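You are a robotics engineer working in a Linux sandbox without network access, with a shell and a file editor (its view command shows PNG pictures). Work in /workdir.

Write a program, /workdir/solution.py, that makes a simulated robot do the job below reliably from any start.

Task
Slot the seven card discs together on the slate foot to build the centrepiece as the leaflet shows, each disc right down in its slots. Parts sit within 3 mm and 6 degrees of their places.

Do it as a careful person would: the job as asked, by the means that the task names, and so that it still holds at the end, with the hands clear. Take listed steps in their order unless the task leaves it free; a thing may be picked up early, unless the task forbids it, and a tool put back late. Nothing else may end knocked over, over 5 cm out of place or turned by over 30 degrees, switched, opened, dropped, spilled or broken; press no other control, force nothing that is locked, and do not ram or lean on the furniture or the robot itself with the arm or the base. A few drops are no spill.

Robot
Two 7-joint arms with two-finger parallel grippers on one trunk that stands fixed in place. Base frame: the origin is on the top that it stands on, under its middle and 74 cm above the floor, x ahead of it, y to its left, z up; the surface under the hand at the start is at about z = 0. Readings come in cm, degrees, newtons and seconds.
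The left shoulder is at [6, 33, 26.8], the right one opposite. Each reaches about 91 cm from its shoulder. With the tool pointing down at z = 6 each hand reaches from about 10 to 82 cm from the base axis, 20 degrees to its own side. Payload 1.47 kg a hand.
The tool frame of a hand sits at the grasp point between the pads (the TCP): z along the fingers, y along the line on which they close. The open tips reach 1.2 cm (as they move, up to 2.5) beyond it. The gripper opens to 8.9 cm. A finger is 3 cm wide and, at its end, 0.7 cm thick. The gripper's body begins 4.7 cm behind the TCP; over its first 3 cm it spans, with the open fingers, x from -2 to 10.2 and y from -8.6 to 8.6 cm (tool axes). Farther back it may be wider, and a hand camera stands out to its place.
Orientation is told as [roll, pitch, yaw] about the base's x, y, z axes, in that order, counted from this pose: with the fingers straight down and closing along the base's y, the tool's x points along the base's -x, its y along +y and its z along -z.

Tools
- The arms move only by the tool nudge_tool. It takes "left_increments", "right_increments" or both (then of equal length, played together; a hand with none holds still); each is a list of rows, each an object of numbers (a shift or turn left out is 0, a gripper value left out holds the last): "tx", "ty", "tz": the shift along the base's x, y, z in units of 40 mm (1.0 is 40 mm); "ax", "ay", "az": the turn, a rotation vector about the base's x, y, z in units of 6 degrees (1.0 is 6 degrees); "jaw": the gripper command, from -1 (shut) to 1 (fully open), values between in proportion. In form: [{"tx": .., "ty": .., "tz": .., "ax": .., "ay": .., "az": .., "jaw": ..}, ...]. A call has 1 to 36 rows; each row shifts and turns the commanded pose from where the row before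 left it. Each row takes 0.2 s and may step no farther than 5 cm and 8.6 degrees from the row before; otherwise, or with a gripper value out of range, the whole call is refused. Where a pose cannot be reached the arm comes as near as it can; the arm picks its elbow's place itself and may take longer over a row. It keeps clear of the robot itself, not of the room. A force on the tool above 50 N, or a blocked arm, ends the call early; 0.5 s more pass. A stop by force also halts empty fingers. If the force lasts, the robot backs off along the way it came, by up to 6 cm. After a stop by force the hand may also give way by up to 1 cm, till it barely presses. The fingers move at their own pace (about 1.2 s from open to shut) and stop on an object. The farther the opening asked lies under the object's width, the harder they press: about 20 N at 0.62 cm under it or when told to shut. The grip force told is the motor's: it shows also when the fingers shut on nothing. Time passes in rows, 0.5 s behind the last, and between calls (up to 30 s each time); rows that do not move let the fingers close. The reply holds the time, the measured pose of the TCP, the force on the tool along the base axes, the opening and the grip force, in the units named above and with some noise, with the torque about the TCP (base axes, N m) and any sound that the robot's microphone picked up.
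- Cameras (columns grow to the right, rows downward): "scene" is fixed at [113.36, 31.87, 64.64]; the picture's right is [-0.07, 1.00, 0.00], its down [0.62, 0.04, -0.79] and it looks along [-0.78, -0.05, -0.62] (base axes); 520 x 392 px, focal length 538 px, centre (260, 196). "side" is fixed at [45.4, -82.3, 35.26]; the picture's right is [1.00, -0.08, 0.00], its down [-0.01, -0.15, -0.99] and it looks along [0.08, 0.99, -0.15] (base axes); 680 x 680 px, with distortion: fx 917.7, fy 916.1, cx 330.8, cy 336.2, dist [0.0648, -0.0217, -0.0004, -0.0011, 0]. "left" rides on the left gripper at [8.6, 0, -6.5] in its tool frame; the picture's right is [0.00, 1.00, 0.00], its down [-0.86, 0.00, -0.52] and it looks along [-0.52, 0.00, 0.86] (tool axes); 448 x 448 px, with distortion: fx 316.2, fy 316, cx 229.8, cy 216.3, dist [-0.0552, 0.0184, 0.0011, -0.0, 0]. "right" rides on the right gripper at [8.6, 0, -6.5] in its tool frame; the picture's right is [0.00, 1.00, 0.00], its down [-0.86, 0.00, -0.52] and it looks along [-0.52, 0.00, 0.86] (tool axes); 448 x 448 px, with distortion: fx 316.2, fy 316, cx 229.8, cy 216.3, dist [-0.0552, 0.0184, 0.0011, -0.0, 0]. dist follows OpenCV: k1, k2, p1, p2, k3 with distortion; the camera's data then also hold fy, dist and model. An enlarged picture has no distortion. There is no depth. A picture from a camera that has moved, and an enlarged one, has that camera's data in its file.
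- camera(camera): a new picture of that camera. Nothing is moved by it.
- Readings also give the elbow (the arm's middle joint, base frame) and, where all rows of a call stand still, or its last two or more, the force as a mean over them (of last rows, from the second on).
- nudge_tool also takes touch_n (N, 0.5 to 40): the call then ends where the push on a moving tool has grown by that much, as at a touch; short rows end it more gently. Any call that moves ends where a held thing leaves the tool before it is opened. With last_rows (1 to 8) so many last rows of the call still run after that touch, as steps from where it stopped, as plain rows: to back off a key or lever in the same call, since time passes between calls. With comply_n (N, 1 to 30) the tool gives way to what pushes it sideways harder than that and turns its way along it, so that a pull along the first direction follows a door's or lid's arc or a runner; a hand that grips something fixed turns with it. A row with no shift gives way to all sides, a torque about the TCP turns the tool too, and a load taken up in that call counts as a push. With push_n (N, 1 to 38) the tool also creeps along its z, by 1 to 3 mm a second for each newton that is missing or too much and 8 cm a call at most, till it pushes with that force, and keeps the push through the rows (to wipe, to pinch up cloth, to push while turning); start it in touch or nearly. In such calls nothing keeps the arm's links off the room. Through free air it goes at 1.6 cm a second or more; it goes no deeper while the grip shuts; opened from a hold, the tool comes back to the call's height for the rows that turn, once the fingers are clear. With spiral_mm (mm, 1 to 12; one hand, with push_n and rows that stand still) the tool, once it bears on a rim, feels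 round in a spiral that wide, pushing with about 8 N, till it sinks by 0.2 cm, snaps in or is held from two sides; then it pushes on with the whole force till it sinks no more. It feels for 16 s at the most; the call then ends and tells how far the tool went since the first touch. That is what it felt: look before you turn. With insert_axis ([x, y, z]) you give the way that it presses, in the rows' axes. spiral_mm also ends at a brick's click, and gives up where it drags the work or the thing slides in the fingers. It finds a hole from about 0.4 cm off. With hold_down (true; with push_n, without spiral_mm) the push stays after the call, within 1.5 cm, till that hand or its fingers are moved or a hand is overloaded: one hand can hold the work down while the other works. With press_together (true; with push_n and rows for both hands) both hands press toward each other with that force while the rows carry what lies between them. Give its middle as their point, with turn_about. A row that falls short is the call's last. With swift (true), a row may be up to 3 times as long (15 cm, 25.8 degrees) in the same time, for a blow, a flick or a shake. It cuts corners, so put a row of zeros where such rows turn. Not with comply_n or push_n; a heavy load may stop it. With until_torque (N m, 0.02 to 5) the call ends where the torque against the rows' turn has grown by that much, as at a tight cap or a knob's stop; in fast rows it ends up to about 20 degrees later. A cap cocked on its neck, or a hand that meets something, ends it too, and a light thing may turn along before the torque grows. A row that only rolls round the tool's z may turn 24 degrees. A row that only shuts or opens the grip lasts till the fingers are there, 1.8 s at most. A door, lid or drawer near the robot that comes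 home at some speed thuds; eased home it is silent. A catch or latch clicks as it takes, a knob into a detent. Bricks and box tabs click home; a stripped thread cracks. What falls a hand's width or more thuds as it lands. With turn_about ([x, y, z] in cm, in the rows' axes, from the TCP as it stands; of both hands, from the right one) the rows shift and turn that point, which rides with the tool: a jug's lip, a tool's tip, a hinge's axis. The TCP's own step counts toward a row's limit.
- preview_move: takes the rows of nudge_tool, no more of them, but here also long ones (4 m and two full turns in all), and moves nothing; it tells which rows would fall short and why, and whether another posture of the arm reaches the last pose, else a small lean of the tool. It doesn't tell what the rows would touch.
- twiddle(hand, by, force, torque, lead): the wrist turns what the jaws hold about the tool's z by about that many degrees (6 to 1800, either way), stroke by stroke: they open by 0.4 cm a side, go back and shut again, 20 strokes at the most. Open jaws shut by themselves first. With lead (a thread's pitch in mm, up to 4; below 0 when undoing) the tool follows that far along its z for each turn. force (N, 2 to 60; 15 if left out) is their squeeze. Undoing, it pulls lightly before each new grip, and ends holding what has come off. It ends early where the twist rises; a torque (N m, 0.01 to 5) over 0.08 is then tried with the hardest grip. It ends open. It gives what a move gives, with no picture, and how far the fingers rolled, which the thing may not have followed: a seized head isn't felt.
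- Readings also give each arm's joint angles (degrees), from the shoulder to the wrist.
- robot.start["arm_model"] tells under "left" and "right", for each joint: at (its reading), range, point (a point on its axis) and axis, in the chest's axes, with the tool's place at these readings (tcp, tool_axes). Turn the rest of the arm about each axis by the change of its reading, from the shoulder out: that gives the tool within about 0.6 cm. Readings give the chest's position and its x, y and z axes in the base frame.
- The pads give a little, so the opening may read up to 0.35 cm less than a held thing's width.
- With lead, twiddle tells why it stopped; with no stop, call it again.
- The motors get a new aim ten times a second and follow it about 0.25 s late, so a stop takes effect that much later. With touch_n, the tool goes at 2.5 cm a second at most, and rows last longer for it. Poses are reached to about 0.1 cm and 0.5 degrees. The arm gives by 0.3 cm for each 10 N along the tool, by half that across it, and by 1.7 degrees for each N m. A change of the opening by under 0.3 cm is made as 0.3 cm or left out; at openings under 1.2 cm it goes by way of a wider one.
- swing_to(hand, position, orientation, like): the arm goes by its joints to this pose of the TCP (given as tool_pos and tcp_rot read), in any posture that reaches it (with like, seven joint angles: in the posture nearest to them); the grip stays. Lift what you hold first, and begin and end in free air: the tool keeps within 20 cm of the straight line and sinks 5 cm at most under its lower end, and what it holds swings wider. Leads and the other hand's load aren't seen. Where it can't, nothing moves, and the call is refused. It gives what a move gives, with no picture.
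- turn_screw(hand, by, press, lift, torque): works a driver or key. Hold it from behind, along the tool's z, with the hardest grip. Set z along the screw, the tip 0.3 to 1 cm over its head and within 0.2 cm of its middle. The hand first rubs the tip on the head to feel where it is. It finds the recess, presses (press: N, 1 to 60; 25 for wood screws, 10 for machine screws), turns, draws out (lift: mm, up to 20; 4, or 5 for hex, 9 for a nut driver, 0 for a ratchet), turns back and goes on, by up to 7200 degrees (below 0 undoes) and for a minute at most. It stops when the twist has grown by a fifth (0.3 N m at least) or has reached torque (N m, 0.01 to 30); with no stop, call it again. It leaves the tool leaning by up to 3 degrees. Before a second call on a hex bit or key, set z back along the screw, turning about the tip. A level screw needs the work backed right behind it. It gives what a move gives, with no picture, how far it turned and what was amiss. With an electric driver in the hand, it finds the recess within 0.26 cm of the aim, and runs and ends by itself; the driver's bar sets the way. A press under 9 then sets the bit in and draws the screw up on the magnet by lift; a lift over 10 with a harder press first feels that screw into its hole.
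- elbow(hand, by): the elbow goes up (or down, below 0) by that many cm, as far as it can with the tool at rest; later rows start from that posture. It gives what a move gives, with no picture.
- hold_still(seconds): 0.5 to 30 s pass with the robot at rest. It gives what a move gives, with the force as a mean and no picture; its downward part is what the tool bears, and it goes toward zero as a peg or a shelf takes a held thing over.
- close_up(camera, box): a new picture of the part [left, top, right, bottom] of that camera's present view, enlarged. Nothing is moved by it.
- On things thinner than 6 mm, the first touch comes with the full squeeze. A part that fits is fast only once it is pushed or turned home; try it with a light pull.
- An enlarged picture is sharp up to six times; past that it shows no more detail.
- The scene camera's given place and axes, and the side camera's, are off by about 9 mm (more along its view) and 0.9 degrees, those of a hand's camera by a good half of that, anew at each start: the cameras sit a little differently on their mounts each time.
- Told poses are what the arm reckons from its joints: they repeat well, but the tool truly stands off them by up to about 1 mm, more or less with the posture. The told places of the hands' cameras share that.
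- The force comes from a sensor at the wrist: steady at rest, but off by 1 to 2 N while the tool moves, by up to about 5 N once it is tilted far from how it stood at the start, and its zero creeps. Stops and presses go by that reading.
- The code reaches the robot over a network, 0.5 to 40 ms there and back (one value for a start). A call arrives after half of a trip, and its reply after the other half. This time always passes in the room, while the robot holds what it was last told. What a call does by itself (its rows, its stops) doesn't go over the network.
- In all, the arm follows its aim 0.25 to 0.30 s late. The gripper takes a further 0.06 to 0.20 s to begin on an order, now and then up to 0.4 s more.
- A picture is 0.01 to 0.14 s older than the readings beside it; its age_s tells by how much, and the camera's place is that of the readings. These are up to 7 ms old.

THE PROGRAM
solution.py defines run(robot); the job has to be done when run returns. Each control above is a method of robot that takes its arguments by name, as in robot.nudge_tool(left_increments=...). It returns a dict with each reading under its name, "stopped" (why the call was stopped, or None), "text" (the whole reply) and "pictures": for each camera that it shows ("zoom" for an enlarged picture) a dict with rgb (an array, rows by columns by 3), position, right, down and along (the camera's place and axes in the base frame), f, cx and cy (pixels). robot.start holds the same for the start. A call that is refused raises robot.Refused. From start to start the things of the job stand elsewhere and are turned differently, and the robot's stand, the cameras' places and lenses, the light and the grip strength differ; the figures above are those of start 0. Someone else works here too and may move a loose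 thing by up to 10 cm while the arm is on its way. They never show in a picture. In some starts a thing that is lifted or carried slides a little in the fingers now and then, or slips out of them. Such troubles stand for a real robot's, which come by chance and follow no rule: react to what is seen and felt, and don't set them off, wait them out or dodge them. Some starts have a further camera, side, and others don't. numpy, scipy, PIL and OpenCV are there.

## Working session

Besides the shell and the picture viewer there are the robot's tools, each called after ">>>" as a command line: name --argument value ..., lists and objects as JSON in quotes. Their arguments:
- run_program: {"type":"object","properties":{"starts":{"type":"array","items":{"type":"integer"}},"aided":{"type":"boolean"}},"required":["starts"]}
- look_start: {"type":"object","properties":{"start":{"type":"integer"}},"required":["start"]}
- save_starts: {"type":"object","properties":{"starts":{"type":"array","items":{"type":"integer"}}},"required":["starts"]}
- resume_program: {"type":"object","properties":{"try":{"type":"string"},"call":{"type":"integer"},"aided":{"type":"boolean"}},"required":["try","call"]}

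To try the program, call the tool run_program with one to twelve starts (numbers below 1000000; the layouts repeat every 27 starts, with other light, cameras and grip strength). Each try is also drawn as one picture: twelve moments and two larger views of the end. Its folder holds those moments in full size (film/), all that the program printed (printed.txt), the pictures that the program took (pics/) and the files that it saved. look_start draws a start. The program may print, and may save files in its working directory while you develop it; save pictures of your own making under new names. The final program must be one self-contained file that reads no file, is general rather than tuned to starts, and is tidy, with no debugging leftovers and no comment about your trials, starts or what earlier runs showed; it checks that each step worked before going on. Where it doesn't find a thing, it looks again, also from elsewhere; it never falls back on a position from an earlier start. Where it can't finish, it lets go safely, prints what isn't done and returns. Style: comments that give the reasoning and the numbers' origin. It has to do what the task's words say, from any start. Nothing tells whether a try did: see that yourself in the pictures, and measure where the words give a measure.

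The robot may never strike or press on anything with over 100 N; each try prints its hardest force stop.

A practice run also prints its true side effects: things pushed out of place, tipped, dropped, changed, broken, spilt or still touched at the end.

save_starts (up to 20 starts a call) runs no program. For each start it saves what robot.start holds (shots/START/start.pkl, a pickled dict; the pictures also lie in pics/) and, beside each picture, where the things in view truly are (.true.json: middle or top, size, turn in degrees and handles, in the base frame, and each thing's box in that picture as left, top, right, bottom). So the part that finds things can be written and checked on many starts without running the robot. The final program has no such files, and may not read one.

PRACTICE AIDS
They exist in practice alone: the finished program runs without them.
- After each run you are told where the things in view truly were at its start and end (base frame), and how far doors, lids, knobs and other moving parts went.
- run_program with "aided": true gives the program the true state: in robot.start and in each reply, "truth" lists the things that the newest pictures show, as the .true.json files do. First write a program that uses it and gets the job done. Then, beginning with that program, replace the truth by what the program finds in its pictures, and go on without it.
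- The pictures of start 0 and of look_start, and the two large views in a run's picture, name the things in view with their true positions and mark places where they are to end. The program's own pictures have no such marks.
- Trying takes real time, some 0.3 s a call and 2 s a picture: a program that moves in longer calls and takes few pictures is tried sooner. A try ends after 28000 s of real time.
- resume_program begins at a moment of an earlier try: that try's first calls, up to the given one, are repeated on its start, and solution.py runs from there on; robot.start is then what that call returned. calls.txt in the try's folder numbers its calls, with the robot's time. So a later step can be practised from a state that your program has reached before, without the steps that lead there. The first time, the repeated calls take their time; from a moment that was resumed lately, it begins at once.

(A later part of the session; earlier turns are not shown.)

```bash
cd /workdir && wc -l src/*.py && cat dev/mk.sh dev/sm.sh dev/tail.py && ls
```

```text
    94 src/a_head.py
   262 src/b_shapes.py
   127 src/c_arm.py
   200 src/d_fit.py
   159 src/e_plan.py
   287 src/f_body.py
   223 src/g_find.py
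   100 src/h_measure.py
   157 src/i_holds.py
   623 src/j_job.py
  2232 total
cd /workdir; cat src/*.py dev/tail.py > solution.py && python3 -c "import solution"
#!/bin/sh
# short summary of runs
for r in "$@"; do for d in runs/${r}*; do echo "## $d"; grep -h "=====\|choose\|lowered\|across\|in plane\|locate foot.*zzz\|Setback\|DEV\|CHECK\|meeting\|swing off\|STOPPED\|REFUSED\|prop \|pinch\|stray" $d/full.txt | cut -c1-150; done; done


# ---- development only
import pickle, traceback, os, time
np.set_printoptions(precision=2, suppress=True, linewidth=170, legacy='1.25')
SHOTS = []
VERBOSE = os.environ.get('DRAW') or os.environ.get('V')
_print = print
LOG = []
def print(*a):
    line = ' '.join(str(x) for x in a); LOG.append(line)
    if VERBOSE or line.startswith(('Setback', 'DONE', 'Not', 'Trace', 'calls', 'DEV')): _print(line[:2500 if line.startswith('Trace') else 200])
def draw(view,parts,others=(),scale=1.5):
    im=cv2.resize(view.rgb[:,:,::-1],None,fx=scale,fy=scale,interpolation=cv2.INTER_CUBIC)
    for i,(plate,T) in enumerate(parts):
        pts,n=view.edges(plate,T,[*parts[:i],*parts[i+1:],*others])
        px=view.project(carry(T,pts)); o,w=view.nearest_edge(px,n,2)
        for p,oo,ww in zip(px,o,w):
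            cv2.circle(im,tuple(np.rint(((p+0.5)*scale-0.5)*8).astype(int)),7,(0,255,0) if ww>0.1 and abs(oo)<1.3 else (0,0,255),-1,cv2.LINE_AA,3)
    return im
def debug(tag, fit, T, more=""):
    n=len(SHOTS); SHOTS.append(tag)
    print(f"[{n}]", tag, T[:3, 3], np.round(angles(T), 1), "support", [round(float(fit.support(view=k)), 2) for k in range(len(fit.views))], len(fit.weights), more)
    if os.environ.get('DRAW'):
        im=np.hstack([cv2.resize(draw(v, fit.parts(fit.x), fit.others),(672,672)) for v in fit.views])
        cv2.putText(im,f"{n} {tag}",(5,22),0,0.8,(0,255,255),2)
        cv2.imwrite(f"/workdir/view/dbg_{n:03d}.jpg", im)
def debug_trace(trace, T):
    n=len(SHOTS); SHOTS.append('trace'); print(f"[{n}] trace")
    if os.environ.get('DRAW'):
        g=cv2.cvtColor(((trace.gain+1)*127).astype(np.uint8),cv2.COLOR_GRAY2BGR)
        for p in trace.view.project(carry(T, ring(RADIUS, 60))): cv2.circle(g,tuple(np.clip(np.rint(p),-99,999).astype(int)),1,(0,0,255),-1)
        im=cv2.resize(np.hstack([trace.view.rgb[:,:,::-1],g]),(1344,672)); cv2.putText(im,f"{n} trace",(5,22),0,0.8,(0,255,255),2)
        cv2.imwrite(f"/workdir/view/dbg_{n:03d}.jpg", im)
class Recorder:
    def __init__(s, robot):
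        s.robot, s.start, s.Refused, s.log = robot, robot.start, robot.Refused, []
    def __getattr__(s, name):
        def call(**k):
            try:
                r = getattr(s.robot, name)(**k)
            except s.Refused as e:
                s.log.append((name, k, str(e))); print("   REFUSED", name, e); raise
            q = dict(r); q['pictures'] = {c: {a: b for a, b in p.items() if a != 'rgb'} for c, p in r.get('pictures', {}).items()}
            s.log.append((name, k, q))
            if r.get('stopped') and not k.get('touch_n'): print("   STOPPED", len(s.log), name, r['stopped'])
            if name == 'swing_to':
                d = np.array(r[k['hand'] + '_joint angles']) - k['like']
                if np.abs(d).max() > 12: print("   swing off", len(s.log), np.round(k['like']), d.round())
            return r
        return call
_run = run
def run(robot):
    rec = Recorder(robot); t0 = time.process_time()
    _take_in = Job.take_in
    def take_in(self, trouble):
        print("DEV at call", len(rec.log), self.body.readings['time']); _take_in(self, trouble)
    Job.take_in = take_in
    try:
        _run(rec)
    except Exception:
        print(traceback.format_exc())
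    finally:
        st = dict(robot.start); st['pictures'] = {c: {a: b for a, b in p.items() if a != 'rgb'} for c, p in st['pictures'].items()}
        pickle.dump((st, rec.log), open('log.pkl', 'wb'))
        print("calls", len(rec.log), "cpu", round(time.process_time() - t0))
        open('full.txt', 'w').write('\n'.join(LOG) + '\n')
dev
old
pics
runs
shots
solution.py
src
start0
view
```

```bash
cd /workdir && cat src/a_*.py src/b_*.py src/c_*.py
```

```text
"""Build the slotted-disc centrepiece on its slate foot.

Lengths are in cm, angles in degrees, poses are 4x4 matrices in the robot's base frame.
"""
import contextlib
import heapq
import itertools
import math
from collections import namedtuple

import cv2
import numpy as np
from scipy.optimize import least_squares, linear_sum_assignment
from scipy.spatial import ConvexHull
from scipy.spatial.distance import cdist
from scipy.spatial.transform import Rotation

HANDS = ("left", "right")
RANDOM = np.random.default_rng(0)


class Trouble(Exception):
    """A step that did not work out."""


class NoWay(Trouble):
    """An arm cannot get to where it is wanted."""


class Bump(Trouble):
    """An arm has met something where the way should have been clear."""


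class Missing(Trouble):
    """A thing is not where it was last seen."""

    def __init__(self, thing):
        super().__init__(f"the {thing.name} is not where it was")
        self.thing = thing


class Astray(Trouble):
    """A disc is neither in its rack, nor in the fingers, nor in its seat."""

    def __init__(self, disc, near, how):
        super().__init__(f"a {disc.colour} disc {how}")
        self.disc, self.near = disc, near


# ---------------------------------------------------------------- poses

def pose(x=0.0, y=0.0, z=0.0, yaw=0.0, spin=0.0, lean=0.0):
    """A shift, then turns about z (yaw), the new x (lean) and the new y (spin)."""
    T = np.eye(4)
    T[:3, :3] = Rotation.from_euler("ZXY", [yaw, lean, spin], degrees=True).as_matrix()
    T[:3, 3] = x, y, z
    return T


def angles(T):
    """The yaw, spin and lean of a pose."""
    yaw, lean, spin = Rotation.from_matrix(T[:3, :3]).as_euler("ZXY", degrees=True)
    return yaw, spin, lean


def twist(v):
    """The pose for a shift v[:3] and a rotation vector v[3:]."""
    T = np.eye(4)
    T[:3, :3] = cv2.Rodrigues(np.radians(np.asarray(v[3:], float)))[0]
    T[:3, 3] = v[:3]
    return T


def rotvec(R):
    return Rotation.from_matrix(R[:3, :3]).as_rotvec(degrees=True)


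def inv(T):
    return np.linalg.inv(T)


def carry(T, points):
    return np.asarray(points, float) @ T[:3, :3].T + T[:3, 3]


def unit(v):
    return v / np.maximum(np.linalg.norm(v, axis=-1, keepdims=True), 1e-12)


def wrap(angle, period=360.0):
    return (angle + period / 2) % period - period / 2


DOWN = np.diag([-1.0, 1.0, -1.0, 1.0])      # the tool's axes at roll = pitch = yaw = 0


# ---------------------------------------------------------------- the parts' shapes

# Sizes of the kit, measured in enlarged pictures.
RADIUS, THICK = 3.5, 0.25       # a disc; the foot's two brass fins are halves of one
HALF_SPAN = 2.0                 # a slot's distance from the disc's upright middle line
ROOTS = {HALF_SPAN: 1.8, 0.0: 2.2}      # how far from the disc's level middle line a slot ends, by its place
SLOT_HALF = 0.15
FLARE_HALF, FLARE_DEPTH = 0.30, 0.33
FOOT_RADIUS, FOOT_TOP = 6.0, 2.0
RACK_WIDTH, RACK_TOP, RACK_PITCH, RACK_END = 7.0, 1.6, 5.5, 2.0
RACK_DISC_Z = 4.2               # height of a disc's middle while it stands in a rack


class Plate:
    """An outline in the x-z plane, anticlockwise, made thick along y."""

    def __init__(self, outline, thick, spacing=0.12):
        self.half = thick / 2
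        a = np.array(outline, float)
        step = np.roll(a, -1, 0) - a
        ahead = np.insert(unit(step), 1, 0, axis=1)
        across = np.array([0.0, 1.0, 0.0])
        outward = np.cross(across, ahead)
        edges = []              # point, direction, the two faces that meet there, whether they form a corner
        for i, (x, z) in enumerate(a):
            count = max(1, round(math.hypot(*step[i]) / spacing))
            for s, side in itertools.product((np.arange(count) + 0.5) / count, (-1, 1)):
                point = x + s * step[i, 0], side * self.half, z + s * step[i, 1]
                edges.append((point, ahead[i], side * across, outward[i], True))
            count = max(2, round(thick / spacing))
            for s in (np.arange(count) + 1.0) / (count + 1) - 0.5:
                edges.append(((x, s * thick, z), across, outward[i - 1], outward[i], outward[i - 1] @ outward[i] < 0.9))
        self.points, self.directions, self.face_a, self.face_b, self.sharp = (np.array(e) for e in zip(*edges))
        self.low, self.high = np.insert(a.min(0), 1, -self.half), np.insert(a.max(0), 1, self.half)
        self.cell = np.ptp(a, axis=0).max() / 700
        self.solid = np.zeros((702, 702), np.uint8)
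        cv2.fillPoly(self.solid, [np.rint((a - a.min(0)) / self.cell).astype(np.int32)], 1)
        self.solid = cv2.erode(self.solid, np.ones((3, 3)))

    def hides(self, eye, points):
        """Which points lie behind this plate as seen from the eye (all in the plate's frame)."""
        ray = points - eye
        ray[np.abs(ray) < 1e-9] = 1e-9
        ends = (self.low + 0.005 - eye) / ray, (self.high - 0.005 - eye) / ray
        enter = np.maximum(np.minimum(*ends).max(1), 0)
        leave = np.minimum(np.maximum(*ends).min(1), 1 - 0.03 / np.linalg.norm(ray, axis=1))
        hidden = enter < leave
        t = np.linspace(enter[hidden], leave[hidden], 9)
        at = np.rint((eye + t[..., None] * ray[hidden] - self.low) / self.cell).astype(int)
        hidden[hidden] = self.solid[at[..., 2], at[..., 0]].any(0)
        return hidden

    def showing(self, eye):
        """Which edge points lie on an outline or on a corner that faces the eye."""
        a, b = (np.sum((eye - self.points) * face, 1) > 0 for face in (self.face_a, self.face_b))
        return (a != b) | (a & self.sharp)


def rim(x):
    """Height of a disc's rim above its middle at x."""
    return math.sqrt(RADIUS ** 2 - x * x)


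def half_outline(slots):
    """The upper half of a disc, from right to left, with a flared slot at each x in slots."""
    def arc(x0, x1):
        a0, a1 = math.acos(x0 / RADIUS), math.acos(x1 / RADIUS)
        return [(RADIUS * math.cos(a), RADIUS * math.sin(a)) for a in np.linspace(a0, a1, 2 + int((a1 - a0) / 0.04))]

    points, start = [], RADIUS
    for x in sorted(slots, reverse=True):
        neck = rim(x) - FLARE_DEPTH
        walls = []
        for side in (1, -1):
            wall = [(x + side * SLOT_HALF, ROOTS[abs(x)]), (x + side * SLOT_HALF, neck)]
            # The flare widens until it meets the rim, or else goes on straight up to it.
            flare = np.linspace(wall[1], (x + side * FLARE_HALF, rim(x)), 60)
            end_x, end_z = flare[np.hypot(*flare.T) < RADIUS][-1]
            if rim(end_x) - end_z > 0.02:
                wall.append((end_x, end_z))
            walls.append(wall + [(end_x, rim(end_x))])
        points += arc(start, walls[0][-1][0])[:-1] + walls[0][::-1] + walls[1][:-1]
        start = walls[1][-1][0]
    return points + arc(start, -RADIUS)


def disc_plate(top_slots):
    lower = [(-x, -z) for x, z in half_outline((-HALF_SPAN, HALF_SPAN))]
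    return Plate(half_outline(top_slots)[:-1] + lower[:-1], THICK)


def box_plate(x0, x1, z0, z1, thick, spacing=0.3):
    return Plate([(x0, z0), (x1, z0), (x1, z1), (x0, z1)], thick, spacing)


def round_plate(radius, thick, spacing):
    a = np.linspace(0, 2 * math.pi, round(2 * math.pi * radius / spacing), endpoint=False)
    return Plate(radius * np.c_[np.cos(a), np.sin(a)], thick, spacing)


PAIR = (-HALF_SPAN, HALF_SPAN)
DISC = {"pink": disc_plate(PAIR), "grey": disc_plate(PAIR), "green": disc_plate((0.0,)), "gold": disc_plate(())}
FIN = Plate(half_outline(PAIR), THICK)
BLANK = round_plate(RADIUS, THICK, 0.14)        # a disc without slots, for when its spin is not known
SLATE = round_plate(FOOT_RADIUS, FOOT_TOP, 0.6)

LEVELS = ("pink", "pink", "grey", "grey", "green", "green", "gold")      # the leaflet's order
LEAFLET_WIDTH, LEAFLET_TOP = 42.0, 26.5
LEAFLET_FRONT, LEAFLET_RIDGE, LEAFLET_BACK = -9.65, 3.75, 9.65          # along its y; it faces -y


def seats():
    """Where the discs belong, in the foot's frame: each level across the last, root on root."""
    found, z = [], FOOT_TOP
    for level in range(3):
        z += 2 * ROOTS[HALF_SPAN]
        found += [pose(z=z, yaw=90 * (level + 1)) @ pose(y=side) for side in PAIR]
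    return found + [pose(z=z + ROOTS[0] + ROOTS[HALF_SPAN])]


def symmetries(colour):
    """The turns that leave a disc as it was; pink and grey ones are slotted alike above and below."""
    flips = [pose(), pose(yaw=180)]
    return flips + [flip @ pose(spin=180) for flip in flips if colour in ("pink", "grey")]


# A solid is a pose with half sizes: three for a box, or radius and half thickness for a cylinder along y.
DISC_SOLID = (RADIUS, THICK / 2)


def distance(points, solids):
    """How far points lie from the nearest solid; below 0 inside one."""
    found = np.full(points.shape[:-1], np.inf)
    for T, half in solids:
        offsets = np.abs((points - T[:3, 3]) @ T[:3, :3])
        if len(half) == 2:
            offsets = np.stack([np.hypot(offsets[..., 0], offsets[..., 2]), offsets[..., 1]], axis=-1)
        beyond = offsets - half
        found = np.minimum(found, np.linalg.norm(np.maximum(beyond, 0), axis=-1) + np.minimum(beyond.max(-1), 0))
    return found


def ring(radius, count, y=0.0):
    """Points on a circle about y."""
    a = np.arange(count) * 2 * math.pi / count
    return np.c_[radius * np.sin(a), np.full(count, y), radius * np.cos(a)]


def corners(solids):
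    """Points that span the solids."""
    signs = np.array(list(itertools.product((-1, 1), repeat=3)))
    return np.vstack([carry(T, signs * half if len(half) == 3 else np.vstack([ring(half[0], 20, y) for y in (-half[1], half[1])]))
                      for T, half in solids])


class Part:
    """A plate that belongs to a thing."""

    def __init__(self, plate, place, colour=None):
        self.plate, self.place, self.colour = plate, place, colour


class Thing:
    """Something that stands on the table; T is its pose, or None while that is not known."""

    def __init__(self, name, parts, bodies=(), screens=()):
        self.name, self.parts, self.T = name, parts, None
        self.bodies = bodies        # (place, half sizes, paint) of the solids that are no discs
        self.screens = screens      # parts that hide others, but whose own edges are too faint to go by

    def laid_out(self, T=None):
        return [(part.plate, (self.T if T is None else T) @ part.place) for part in self.parts]

    def plates(self, without=None):
        return [(part.plate, self.T @ part.place) for part in (*self.parts, *self.screens) if part is not without]

    def discs(self):
        return [part for part in self.parts if part.colour]

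    def painted_solids(self, T=None, without=None):
        own = [*self.bodies, *((disc.place, DISC_SOLID, disc.colour) for disc in self.discs() if disc is not without)]
        return [((self.T if T is None else T) @ place, half, paint) for place, half, paint in own]

    def solids(self, T=None, without=None):
        return [solid[:2] for solid in self.painted_solids(T, without)]

    def ledges(self):
        """Poses along its low edges that a disc can lean on, with x pointing outwards."""
        return []


class Tower(Thing):
    """The foot and the discs that are on it so far."""

    def __init__(self):
        fins = [Part(FIN, pose(y=side, z=FOOT_TOP)) for side in PAIR]
        slate = Part(SLATE, pose(z=FOOT_TOP / 2, lean=90))
        bodies = [(fin.place, DISC_SOLID, "brass") for fin in fins] + [(slate.place, (FOOT_RADIUS, FOOT_TOP / 2), "slate")]
        super().__init__("foot", fins, bodies, [slate])

    def top(self):
        return self.parts[-1].place[2, 3] + RADIUS

    def ledges(self):
        return [self.T @ pose(yaw=yaw) @ pose(FOOT_RADIUS, 0, FOOT_TOP) for yaw in range(0, 360, 20)]

    def free_seats(self):
        """The empty seats of the lowest level that has any."""
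        empty = [seat for seat in seats() if all(np.linalg.norm((seat - part.place)[:3, 3]) > 1 for part in self.parts)]
        return [seat for seat in empty if seat[2, 3] < empty[0][2, 3] + 1]

    def bearers(self, seat):
        """The two parts that a seat rests on."""
        return [part for part in self.parts if part.place[2, 3] < seat[2, 3] - 1][-2:]


class Rack(Thing):
    """A board with a row of grooves, along its y, for the discs."""

    def __init__(self, count):
        self.length = RACK_PITCH * (count - 1) + 2 * RACK_END
        board = Part(box_plate(-RACK_WIDTH / 2, RACK_WIDTH / 2, 0, RACK_TOP, self.length), pose())
        # Until their colours are known the discs are taken as plain ones.
        discs = [Part(DISC["gold"], pose(y=RACK_PITCH * (i - (count - 1) / 2), z=RACK_DISC_Z), "gold") for i in range(count)]
        super().__init__(f"rack for {count}", [board] + discs,
                         [(pose(z=RACK_TOP / 2), (RACK_WIDTH / 2, self.length / 2, RACK_TOP / 2), "wood")])

    def ledges(self):
        span = self.length / 2 - RACK_END - RACK_PITCH / 2
        half = [pose(RACK_WIDTH / 2, y, RACK_TOP) for y in np.arange(-span, span + 1, RACK_PITCH / 2)]
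        half.append(pose(0, self.length / 2, RACK_TOP, 90))
        return [self.T @ pose(yaw=yaw) @ ledge for yaw in (0, 180) for ledge in half]


class Leaflet(Thing):
    """A card folded like a tent."""

    def __init__(self):
        side = [(LEAFLET_FRONT, 0), (LEAFLET_BACK, 0), (LEAFLET_RIDGE, LEAFLET_TOP)]
        # Two panels, each taken 2 cm thicker and larger than it is, as its place is only known roughly.
        panels = [(pose(y=(foot + LEAFLET_RIDGE) / 2, z=LEAFLET_TOP / 2,
                        lean=math.degrees(math.atan2(foot - LEAFLET_RIDGE, LEAFLET_TOP))),
                   (LEAFLET_WIDTH / 2 + 1, 1, math.hypot(foot - LEAFLET_RIDGE, LEAFLET_TOP) / 2 + 1), "paper")
                  for foot in (LEAFLET_FRONT, LEAFLET_BACK)]
        super().__init__("leaflet", [Part(Plate(side, LEAFLET_WIDTH, 1.0), pose(yaw=90))], panels)


class Stray(Thing):
    """A disc that has got loose; it may lie, lean or stand anyhow."""

    def __init__(self, disc, near, T=None):
        disc.place = pose()
        super().__init__(f"loose {disc.colour} disc", [disc])
        self.near, self.T = near, T     # near: where it was last known to be


def seated(disc, offset):
    """Whether a disc's pose in a seat's frame is within the task's 3 mm and 6 degrees, less what pictures may be off."""
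    turned = min(np.linalg.norm(rotvec(offset @ same)) for same in symmetries(disc.colour))
    return np.linalg.norm(offset[:3, 3]) < 0.25 and turned < 5


# ---------------------------------------------------------------- the arms' geometry

def balls(a, b, radius, count):
    """Spheres (x, y, z, radius) strung from a to b."""
    return [(*p, radius) for p in np.linspace(a, b, count)]


# Points on the seven joint axes and the TCP, from the shoulder, with all joints at zero
# (robot.start["arm_model"] turned back to zero).  Joints 1, 3, 5, 7 then turn about z and
# the others about y; the left arm is the right one's mirror image.
JOINTS = np.array([[0, 0, 0], [0, 0, 0], [0, 0, 29.3], [5.25, 0, 29.3],
                   [-2.5, 0, 63.55], [-2.5, 0, 63.55], [-10.1, 0, 73.25]])
TCP_AT_ZERO = pose(-10.1, 0, 88.24, yaw=180)
# Spheres that cover the column and links 1 to 6 in that posture, sized from side views.
LINK_BALLS = [balls((0, 0, -24), (0, 0, -11), 5.0, 4),
              balls((0, 0, -6), (0, 0, 0), 5.2, 2),
              balls((0, 6, 0), (0, 6, 7), 5.2, 2) + balls((0, 4, 13), (0, 0, 19), 4.8, 2),
              balls((0, 0, 23), (5.25, 0, 29.3), 5.0, 2),
              balls((5.25, -6, 29.3), (1, -5.5, 37), 4.8, 3) + balls((-2.5, -2, 44), (-2.5, 0, 50), 4.5, 2),
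              balls((-2.5, 0, 54), (-2.5, 5, 63.5), 4.3, 3),
              balls((-2.5, 0, 63.5), (-10.1, 0, 63.5), 4.5, 2) + [(-10.1, 0, 69, 4.3)]]
# The same in the tool's frame: gripper body, camera and its stalk, and the box opposite.
PALM_BALLS = (balls((0, -2, -9), (0, 2, -9), 3.8, 2) + [(0, 0, -14, 4.5)]
              + [(9.7, 0, -7.6, 2.3), (6, 0, -10.5, 1.5), (-4.7, 0, -11, 2.5)])
LOAD_BALL = (0, 0, 3.0, 4.2)      # the fingers and a disc, even one that has slid down by 1
# The trunk between the arms, in the base frame: socket, bracket and the mast leaning back.
TRUNK_BALLS = np.array([(0, 0, 3, 5), (0, 0, 8, 4.5), (5.3, 0, 11.3, 2.8), (-5, 0, 12, 4.5)]
                       + balls((-1, 0, 14), (-16, 0, 80), 2.5, 14))
FULL_OPENING = 8.9


def tip_reach(opening):
    """How far the fingertips lie beyond the TCP: on their 5.5 cm links they go from 1.2 (open) to 2.5."""
    return 1.2 + math.sqrt(5.5 ** 2 - (3.55 - (FULL_OPENING - opening) / 2) ** 2) - 4.2


def hand_balls(opening):
    """Spheres that cover a hand closely, for work between the discs: tips, pads, finger roots, links and palm."""
    tip, pad = tip_reach(opening), opening / 2
    finger = [(x, pad + radius, tip - back, radius)
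              for radius, backs, count in ((0.4, (0.4, 1.0), 5), (0.85, (1.9, 2.8), 3), (1.4, (4.4,), 2))
              for back in backs for x in np.linspace(-1, 1, count) * max(1.55 - radius, 0.5)]
    finger += balls((0, pad + 2.4, tip - 6.1), (0, 3.5, -9), 2.0, 3)[:2]
    return np.array(finger + [(x, -y, z, radius) for x, y, z, radius in finger] + PALM_BALLS)


def turn(axis, degrees):
    """Rotation matrices about x, y or z (axis 0, 1, 2) for an array of angles."""
    K = np.cross(np.eye(3), np.eye(3)[axis])
    a = np.radians(degrees)[..., None, None]
    return np.eye(3) + np.sin(a) * K + (1 - np.cos(a)) * (K @ K)


class Arm:
    """Forward and inverse kinematics of one arm, for many postures at once."""

    def __init__(self, model, chest):
        self.low, self.high = np.array(model["range"]).T
        self.shoulder = np.add(chest, model["point"][0])
        self.mirror = np.sign(model["axis"][0][2])
        self.signs = np.where(np.arange(7) % 2, 1.0, self.mirror)
        self.cover(FULL_OPENING)

    def cover(self, opening):
        """Lay out the spheres for this opening; the last one takes in the fingers and a disc in them."""
        knuckle = opening / 2 + 2.6
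        links = LINK_BALLS + [PALM_BALLS + balls((0, -knuckle, -4.7), (0, knuckle, -4.7), 2.2, 2) + [LOAD_BALL]]
        self.link = np.array([i for i, link in enumerate(links) for _ in link])
        self.local = np.array([(x, y * self.mirror, z, 1) for link in links for x, y, z, _ in link])
        self.radii = np.array([ball[3] for link in links for ball in link])

    def frames(self, q):
        """Poses of the column, links 1 to 6 and the tool: (postures, 8, 4, 4)."""
        q = np.atleast_2d(q) * self.signs
        T = np.tile(pose(*self.shoulder), (len(q), 8, 1, 1))
        for i in range(7):
            step = np.tile(np.eye(4), (len(q), 1, 1))
            step[:, :3, :3] = turn(1 if i % 2 else 2, q[:, i])
            step[:, :3, 3] = JOINTS[i] - step[:, :3, :3] @ JOINTS[i]
            T[:, i + 1] = T[:, i] @ step
        T[:, 7] = T[:, 7] @ TCP_AT_ZERO
        return T

    def tool(self, q):
        return self.frames(q)[0, 7]

    def centres(self, q):
        """Where the covering spheres are: (postures, spheres, 3)."""
        return np.einsum("nsij,sj->nsi", self.frames(q)[:, self.link, :3], self.local)

    def postures(self, T):
        """All postures that put the tool at T, with joint 7 as the free parameter."""
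        q7 = np.arange(-170.0, 170.0, 0.5)
        R6 = (T @ inv(TCP_AT_ZERO))[:3, :3] @ turn(2, -q7)
        wrist = T[:3, 3] - self.shoulder - R6 @ (TCP_AT_ZERO[:3, 3] - JOINTS[4])
        upper, fore = JOINTS[3], JOINTS[4] - JOINTS[3]
        with np.errstate(invalid="ignore"):
            # The wrist's distance from the shoulder fixes the elbow's bend.
            cos = (np.sum(wrist ** 2, 1) - upper @ upper - fore @ fore) / (2 * math.hypot(*upper) * math.hypot(*fore))
            q4 = np.degrees(np.arccos(cos) + math.atan2(upper[0], upper[2]) - math.atan2(fore[0], fore[2]))
            # The line from shoulder to wrist, seen from link 4 and from link 6, gives joints 5 and 6.
            v = turn(1, -q4) @ upper + fore
            w = np.einsum("nji,nj->ni", R6, wrist)
            bend = np.degrees(np.arcsin(-w[:, 1] / v[:, 0]))
        found = []
        for q5 in (bend, wrap(180 - bend)):
            q6 = wrap(np.degrees(np.arctan2(np.cos(np.radians(q5)) * v[:, 0], v[:, 2]) - np.arctan2(w[:, 0], w[:, 2])))
            R3 = R6 @ turn(1, -q6) @ turn(2, -q5) @ turn(1, -q4)
            for s in (1, -1):
                q1 = np.degrees(np.arctan2(s * R3[:, 1, 2], s * R3[:, 0, 2]))
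                q2 = s * np.degrees(np.arccos(np.clip(R3[:, 2, 2], -1, 1)))
                q3 = np.degrees(np.arctan2(s * R3[:, 2, 1], -s * R3[:, 2, 0]))
                found.append(np.c_[q1, q2, q3, q4, q5, q6, q7] * self.signs)
        q = np.vstack(found)
        return q[np.all((q > self.low + 3) & (q < self.high - 3), axis=1)]

    def strain(self, q):
        """How awkward postures are: twisted out of the upright plane, stretched, or near a joint's stop.

        A hand that is folded back meets the forearm from about -50 degrees of joint 6 on.
        """
        twisted = np.abs(q[:, 2]) / 15 + np.abs(wrap(q[:, 4], 180)) / 15 + 3 * (np.abs(q[:, 4]) > 90)
        stretched = np.maximum(50 - q[:, 3], 0) ** 2 / 150 + np.maximum(-15 - q[:, 5], 0) ** 2 / 15
        cramped = np.sum(np.maximum(30 - np.minimum(q - self.low, self.high - q), 0) ** 2, 1) / 150
        return twisted + stretched + cramped + np.maximum(np.abs(q[:, 6]) - 90, 0) ** 2 / 1000
```

```bash
cd /workdir && cat src/d_*.py src/e_*.py
```

```text
# ---------------------------------------------------------------- fitting shapes to pictures

class View:
    """A picture, freed of lens distortion, with its camera (x right, y down, z along the view)."""

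    def __init__(self, picture):
        self.f, self.centre = picture["f"], np.array([picture["cx"], picture["cy"]])
        self.rgb = np.ascontiguousarray(picture["rgb"], np.uint8)
        if "dist" in picture:
            lens = [np.array([[self.f, 0, self.centre[0] - 0.5], [0, fy, self.centre[1] - 0.5], [0, 0, 1]])
                    for fy in (picture["fy"], self.f)]
            self.rgb = cv2.undistort(self.rgb, lens[0], np.array(picture["dist"], float), None, lens[1])
        self.size = np.array(self.rgb.shape[1::-1])
        self.camera = np.eye(4)
        self.camera[:3, :3] = Rotation.from_matrix(np.c_[picture["right"], picture["down"], picture["along"]]).as_matrix()
        self.camera[:3, 3] = picture["position"]
        self.in_front = []          # (plate, pose) of things that only hide others, like the fingers
        # The square root evens out edges in shadow and in light.
        self.smooth = cv2.GaussianBlur(16 * np.sqrt(self.rgb.astype(np.float32) + 12), (0, 0), 0.9)
        self.slopes = [cv2.Sobel(self.smooth, cv2.CV_32F, dx, 1 - dx, scale=1 / 8) for dx in (1, 0)]
        self.steepness = np.sqrt(np.sum(self.slopes[0] ** 2 + self.slopes[1] ** 2, 2)) + 1e-6
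        self.grain = max(0.4, float(np.median(self.steepness)))     # most pixels lie on no edge

    def project(self, points):
        q = carry(inv(self.camera), points)
        return self.centre - 0.5 + self.f * q[..., :2] / np.maximum(q[..., 2:], 1e-3)

    def rays(self, pixels):
        return unit(np.c_[(pixels + 0.5 - self.centre) / self.f, np.ones(len(pixels))] @ self.camera[:3, :3].T)

    def inside(self, pixels, margin=3):
        return np.all((pixels >= margin) & (pixels < self.size - 1 - margin), axis=-1)

    def shadow(self, points):
        """The mask of the pixels that a convex body with these corners covers."""
        mask = np.zeros(self.rgb.shape[:2], np.uint8)
        points = points[carry(inv(self.camera), points)[:, 2] > 1]
        if len(points):
            cv2.fillConvexPoly(mask, cv2.convexHull(np.rint(self.project(points)).astype(np.int32)), 1)
        return mask

    def blank(self, spheres):
        """Note which pixels are open: those off the border that show no finger and none of the robot's spheres."""
        self.open = np.pad(np.ones(self.size[::-1] - 2, np.uint8), 1)
        depths = carry(inv(self.camera), spheres[:, :3])[:, 2]
        for pixel, depth, radius in zip(self.project(spheres[:, :3]), depths, spheres[:, 3]):
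            if depth > radius + 1:
                cv2.circle(self.open, np.rint(pixel).astype(int), round(self.f * radius / depth), 0, -1)
        for plate, T in self.in_front:
            self.open &= 1 - self.shadow(carry(T, plate.points))

    def pixels_per_cm(self, point):
        return self.f / np.linalg.norm(point - self.camera[:3, 3])

    def edges(self, plate, T, others=()):
        """Points of a plate's edges that show here (plate's frame), and their normals in the picture."""
        eye = self.camera[:3, 3]
        index = np.flatnonzero(plate.showing(carry(inv(T), eye)))
        index = index[self.inside(self.project(carry(T, plate.points[index])))]
        for other, where in [(plate, T), *others, *self.in_front]:
            index = index[~other.hides(carry(inv(where), eye), carry(inv(where) @ T, plate.points[index]))]
        points = plate.points[index]
        along = self.project(carry(T, points + 0.01 * plate.directions[index])) - self.project(carry(T, points))
        # An edge that points at the camera shrinks to nothing and has no normal.
        long_enough = np.linalg.norm(along, axis=1) > 0.002 * self.pixels_per_cm(T[:3, 3])
        return points[long_enough], unit(along[long_enough])[:, ::-1] * [1, -1]

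    def certainty(self, steepness):
        """0 for a change of colour that grain could make, rising to 1 for a clear edge."""
        return np.clip((steepness - 1.6 * self.grain) / (2 + 2 * self.grain), 0, 1)

    def nearest_edge(self, pixels, normals, reach):
        """Distance along each normal to the likeliest edge, and that edge's certainty."""
        if not len(pixels):
            return np.zeros(0), np.zeros(0)
        grid = (pixels[:, None, None] + np.arange(-reach - 2, reach + 3)[:, None, None] * normals[:, None, None]
                + np.arange(-1, 2)[:, None] * (normals[:, ::-1] * [1, -1])[:, None, None]).astype(np.float32)
        colours = cv2.remap(self.smooth, grid.reshape(len(pixels), -1, 2), None, cv2.INTER_LINEAR,
                            borderMode=cv2.BORDER_REPLICATE).reshape(*grid.shape[:3], 3).mean(2)
        g = np.linalg.norm(colours[:, 2:] - colours[:, :-2], axis=2) / 2
        before, here, after = g[:, :-2], g[:, 1:-1], g[:, 2:]
        offsets = np.arange(-reach, reach + 1) + 0.5 * (before - after) / np.minimum(before - 2 * here + after, -1e-6)
        weight = np.where((here >= before) & (here > after), self.certainty(here), 0)
        best = np.argmax(weight * np.exp(-1.5 * np.minimum(np.abs(offsets) / reach, 3) ** 2), axis=1)
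        rows = np.arange(len(pixels))
        return np.where(weight[rows, best] > 0, offsets[rows, best], 0), weight[rows, best]

    def edge_maps(self, tolerance):
        """For eight directions, how much of such an edge lies within so many pixels."""
        size = 2 * int(tolerance / 2) + 1
        maps = []
        for a in np.arange(8) * math.pi / 8:
            g = np.linalg.norm(self.slopes[0] * math.cos(a) + self.slopes[1] * math.sin(a), axis=2)
            g = cv2.dilate(cv2.blur(self.certainty(g) * (g / self.steepness) ** 8, (3, 3)), np.ones((size, size)))
            maps.append(cv2.GaussianBlur(g, (0, 0), max(0.5, tolerance / 2)))
        return np.array(maps)


class Fit:
    """Lays a model on pictures.

    layout(x) gives the model as a list of (plate, pose) for parameters x that are within about
    `spread` of zero.  `others` only hide parts of it.  cameras(x), if given, moves the views too.
    """

    def __init__(self, views, layout, spread, others=(), cameras=None):
        self.views, self.layout, self.others, self.cameras = views, layout, list(others), cameras
        self.spread = np.array(spread, float)
        self.x = np.zeros(len(spread))

    def parts(self, x):
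        if self.cameras:
            for view, camera in zip(self.views, self.cameras(x)):
                view.camera = camera
        return self.layout(x)

    def linearise(self):
        """The model's edge points in all views, and how their pixels move with the parameters."""
        parts = self.parts(self.x)
        groups = [(k, i, *view.edges(plate, T, parts[:i] + parts[i + 1:] + self.others))
                  for k, view in enumerate(self.views) for i, (plate, T) in enumerate(parts)]

        def pixels(x):
            poses = [T for _, T in self.parts(x)]
            return np.vstack([self.views[k].project(carry(poses[i], points)) for k, i, points, _ in groups])

        moved = np.stack([pixels(self.x + d) for d in np.diag(self.spread / 1000)], axis=-1)
        self.pixels = pixels(self.x)
        self.slope = (moved - self.pixels[..., None]) * 1000
        self.normals = np.vstack([g[3] for g in groups])
        self.view_of, self.part_of = (np.concatenate([np.full(len(g[2]), g[j]) for g in groups]) for j in (0, 1))
        self.across = np.einsum("ni,nij->nj", self.normals, self.slope)

    def search(self, share=1.0, beam=12):
        """Try the whole range of the parameters, coarse to fine, keeping the best few at each scale."""
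        self.linearise()
        if len(self.pixels) < 10:
            return self
        some = slice(None, None, 1 + len(self.pixels) // 400)
        pixels, slope, view_of = self.pixels[some], self.slope[some] * share, self.view_of[some]
        direction = np.rint(np.arctan2(*self.normals[some].T[::-1]) * 8 / math.pi).astype(int) % 8
        # Step along the combinations of parameters that move the edges independently, each by a like number of pixels.
        _, gain, axes = np.linalg.svd(self.across * share / math.sqrt(len(self.across)), full_matrices=False)
        gain, reach = np.maximum(gain, 1e-6), np.abs(axes).sum(1)
        step = 1.5
        while np.prod(2 * np.rint(gain * reach / step) + 1) > 30000:
            step *= 2
        tries, counts = np.zeros((1, len(self.x))), np.rint(gain * reach / step)
        while step > 1:
            around = np.array(list(itertools.product(*(np.arange(-c, c + 1) for c in counts)))) * step / gain @ axes
            tries = np.unique((tries[:, None] + around).reshape(-1, len(self.x)).round(6), axis=0)
            tries = tries[np.abs(tries).max(1) <= max(1.15, np.abs(tries).max(1).min())]
            score = np.zeros(len(tries))
            for k, view in enumerate(self.views):
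                own, maps = view_of == k, view.edge_maps(1.3 * step)
                for rows in np.array_split(np.arange(len(tries)), 1 + len(tries) // 2000):
                    at = np.clip(pixels[own] + np.moveaxis(slope[own] @ tries[rows].T, -1, 0) + 0.5, 0, view.size - 1).astype(int)
                    score[rows] += maps[direction[own], at[..., 1], at[..., 0]].sum(1)
            tries = tries[np.argsort(-score)[:beam]]
            step /= 2
            counts = np.minimum(np.rint(gain * reach / step), 1)
        self.x = self.x + tries[0] * share * self.spread
        return self

    def match(self, reach):
        self.linearise()
        self.offsets, self.weights = np.zeros((2, len(self.pixels)))
        for k, view in enumerate(self.views):
            own = self.view_of == k
            self.offsets[own], self.weights[own] = view.nearest_edge(self.pixels[own], self.normals[own], reach)
        self.hits = (self.weights > 0.1) & (np.abs(self.offsets) < 1.3)

    def refine(self, reaches=(5, 4, 3, 2, 2)):
        """Robust least squares on the distances to the nearest edges."""
        for reach in reaches:
            self.match(reach)
            step = np.zeros(len(self.x))
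            for _ in range(6):
                # Far misses belong to other edges and count for little.
                w = self.weights / (1 + ((self.across @ step - self.offsets) / (reach / 2.5)) ** 2) ** 2
                normal = (self.across.T * w) @ self.across + np.eye(len(step))
                step = np.linalg.solve(normal, (self.across.T * w) @ self.offsets - self.x / self.spread)
            self.x = self.x + step * self.spread
        self.match(2)
        return self

    def support(self, part=None, view=None):
        """The share of the showing edge points that lie on an edge of the picture."""
        own = (self.part_of == part if part is not None else True) & (self.view_of == view if view is not None else True)
        own = np.broadcast_to(own, self.weights.shape)
        return np.sum(self.hits & own) / max(own.sum(), 20)

    def least_support(self):
        return min(self.support(view=k) for k in range(len(self.views)))

    def tally(self):
        """Edge points that are in the pictures, less those that are not: it tells one outline from another."""
        return 2 * self.hits.sum() - len(self.hits)


# ---------------------------------------------------------------- ways through free air

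def room(poses, spheres, solids):
    """The least gap to the table and the solids of spheres that ride through the poses."""
    centres = np.array([carry(T, spheres[:, :3]) for T in poses])
    return np.min(np.minimum(centres[..., 2], distance(centres, solids)) - spheres[:, 3])


def above(T, solids):
    """The lowest pose over T from which a hand with a disc can swing away."""
    hand = np.array([*PALM_BALLS, LOAD_BALL])
    return next(far for far in (pose(z=rise) @ T for rise in itertools.count(3)) if room([far], hand, solids) > 2.8)


def glide(*poses):
    """Poses about 1 cm and 5 degrees apart along straight moves through the given ones."""
    found = []
    for a, b in zip(poses, poses[1:]):
        step = np.r_[b[:3, 3] - a[:3, 3], rotvec(b @ inv(a))]
        for share in np.linspace(0, 1, 2 + int(np.abs(step / (1, 1, 1, 5, 5, 5)).max())):
            found.append(pose(*a[:3, 3]) @ twist(share * step) @ pose(*-a[:3, 3]) @ a)
    return found


def circles(spheres):
    """Points round the outlines of spheres as seen from above."""
    spheres = np.reshape(spheres, (-1, 1, 4))
    return np.reshape(spheres[..., :2] + spheres[..., 3:] * ring(1, 12)[:, ::2], (-1, 2))


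def hull(points):
    return points[ConvexHull(points).vertices]


# A hand swings to `far`, comes straight down to `near` and goes on to `work`.
Stroke = namedtuple("Stroke", "cost work near far at_work at_far", defaults=[np.inf] + 5 * [None])


class Planner:
    """Picks postures for one arm, and ways between them, that keep clear of all that is known."""

    def __init__(self, arm, solids, spheres, area, floor, comfort, failed):
        self.arm, self.solids, self.spheres, self.area, self.floor = arm, solids, spheres, area, floor
        self.comfort = comfort      # a swing that passes closer than this to anything costs more
        self.failed = failed        # poses at which this hand's work has come to nothing
        self.top = corners(solids)[:, 2].max() if solids else 0.0

    def clearance(self, q, at_work=False):
        """Each posture's least gap to the table, the things, the other arm, the trunk and itself.

        A hand at work is left to a closer check against the table and the things.
        """
        arm = self.arm
        centres = arm.centres(q)
        own = (arm.link >= 2) & ~(at_work & (np.arange(len(arm.link)) == len(arm.link) - 1))
        points, radii = centres[:, own], arm.radii[own]
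        gaps = points[..., 2] - self.floor * (arm.link[own] >= 4)
        low = points[..., 2] - radii < self.top + 6
        gaps[low] = np.minimum(gaps[low], distance(points[low], self.solids))
        gaps[:, at_work & (arm.link[own] == 7)] = np.inf
        apart = cdist(points.reshape(-1, 3), self.spheres[:, :3]) - self.spheres[:, 3]
        gaps = np.minimum(gaps, apart.min(1).reshape(gaps.shape))
        far, near = arm.link >= 5, arm.link <= 2
        folded = np.linalg.norm(centres[:, far, None] - centres[:, None, near], axis=3) - arm.radii[near]
        return np.minimum((gaps - radii).min(1), (folded.min(2) - arm.radii[far]).min(1))

    def overhang(self, q):
        """How far each posture sticks out of the area that is known to be free of walls."""
        outside = (self.arm.centres(q)[..., :2] @ self.area[:, :2].T + self.area[:, 2]).max(2)
        return np.maximum((outside + self.arm.radii).max(1), 0)

    def risk(self, q, at_work=False):
        # The robot stops of its own accord where these spheres come within 1 to 2 cm of its other parts.
        gap = self.clearance(q, at_work)
        tight = np.maximum(5 - gap, 0) ** 2 / 2 + 20 * np.maximum(2.2 - gap, 0)
        return np.where(gap > 0.8, tight + self.overhang(q) ** 2 / 2, np.inf)

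    def posture(self, T, near=None, at_work=False):
        """The cost of the best posture for a pose of the tool, and that posture."""
        q = self.arm.postures(T)
        if not len(q):
            return np.inf, None
        cost = self.arm.strain(q)
        if near is not None:
            cost = cost + np.abs(q - near).max(1) / 8
        # The least strained ones, and a sample of the rest in case those run into something.
        order = np.argsort(cost)
        some = np.r_[order[:4], order[4::1 + len(q) // 60]]
        cost = cost[some] + self.risk(q[some], at_work)
        return cost.min(), q[some[np.argmin(cost)]]

    def stroke(self, work, opening, solids, standoff=0.0):
        """The way down to a pose among the solids; its last stretch, `standoff` long, runs along the fingers."""
        near, hand = work @ pose(z=-standoff), hand_balls(opening)
        path = [work, work @ pose(z=-standoff / 2)] + [pose(z=rise) @ near for rise in (0, 1.5, 3, 5, 7, 10, 13)]
        # The parts' places are known to about a millimetre.
        gap = room(path, hand, solids)
        if gap < 0.12:
            return Stroke()
        far = above(near, self.solids)
        cost, at_work = self.posture(work, at_work=True)
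        more, at_far = self.posture(far, near=at_work) if cost < np.inf else (np.inf, None)
        cost += more + 30 * max(0.5 - gap, 0) + 25 * sum(np.linalg.norm(work - there) < 1.5 for there in self.failed)
        return Stroke(cost, work, near, far, at_work, at_far)

    def swing_cost(self, a, b, margin):
        """The cost of turning all joints evenly from a to b."""
        travel = np.abs(b - a).max()
        q = np.linspace(a, b, 3 + int(travel / 3))
        tool = self.arm.frames(q)[:, 7, :3, 3]
        # swing_to itself refuses to bow out by 20 cm or to sag by 5.
        bow = np.linalg.norm(tool - np.linspace(tool[0], tool[-1], len(q)), axis=1).max()
        if bow > 15 or tool[:, 2].min() < min(tool[0, 2], tool[-1, 2]) - 3.5:
            return np.inf
        gap = self.clearance(q)
        if gap.min() < margin:
            return np.inf
        return 1 + travel / 60 + np.sum(np.maximum(self.comfort - gap, 0) ** 2 + self.overhang(q) ** 2) / 10

    def stops(self, start, goal, shuffle):
        """Postures that a way may lead through: higher up, and more or less far out from the column."""
        found, column = [], self.arm.shoulder[:2]
        for q, rise, pull in itertools.product((start, goal), (8, 20, 35), (0, 1)):
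            T = self.arm.tool(q)
            out = T[:2, 3] - column
            found.append(self.posture(pose(*pull * (36 * unit(out) - out), rise) @ T, near=q)[1])
        found = [q for q in found if q is not None]
        ends = [start, goal] + found
        for _ in range(12 + shuffle):
            a, b = (ends[i] for i in RANDOM.integers(len(ends), size=2))
            found.append(a + (b - a) * RANDOM.uniform(0.3, 0.7) + RANDOM.normal(0, shuffle / 4, 7))
        return [q for q in found if np.all((q > self.arm.low + 3) & (q < self.arm.high - 3))]

    def way(self, start, goal, refused=()):
        """The postures to swing through, by a cheapest-first search that tests swings only when it must."""
        margin = min(2.0, self.clearance(np.array([start, goal])).min() - 0.3)
        for shuffle in (0, 40, 100):
            nodes = [start, goal] + self.stops(start, goal, shuffle)
            queue, reached = [(0.0, 0.0, True, [0])], set()
            while queue:
                _, cost, tested, path = heapq.heappop(queue)
                here = nodes[path[-1]]
                if path[-1] in reached or (len(path) == 2 and any(np.allclose(here, q, atol=2) for q in refused)):
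                    continue
                still = 0 if path[-1] == 1 else 1 + np.abs(goal - here).max() / 60
                if not tested:
                    cost += self.swing_cost(nodes[path[-2]], here, margin)
                    if cost < np.inf:
                        heapq.heappush(queue, (cost + still, cost, True, path))
                elif path[-1] == 1:
                    return [nodes[i] for i in path[1:]]
                else:
                    reached.add(path[-1])
                    for i in set(range(len(nodes))) - reached:
                        least = (2 - (i == 1)) + (np.abs(nodes[i] - here).max() + np.abs(goal - nodes[i]).max()) / 60
                        heapq.heappush(queue, (cost + least, cost, False, path + [i]))
        raise NoWay("no clear way for the arm")
```

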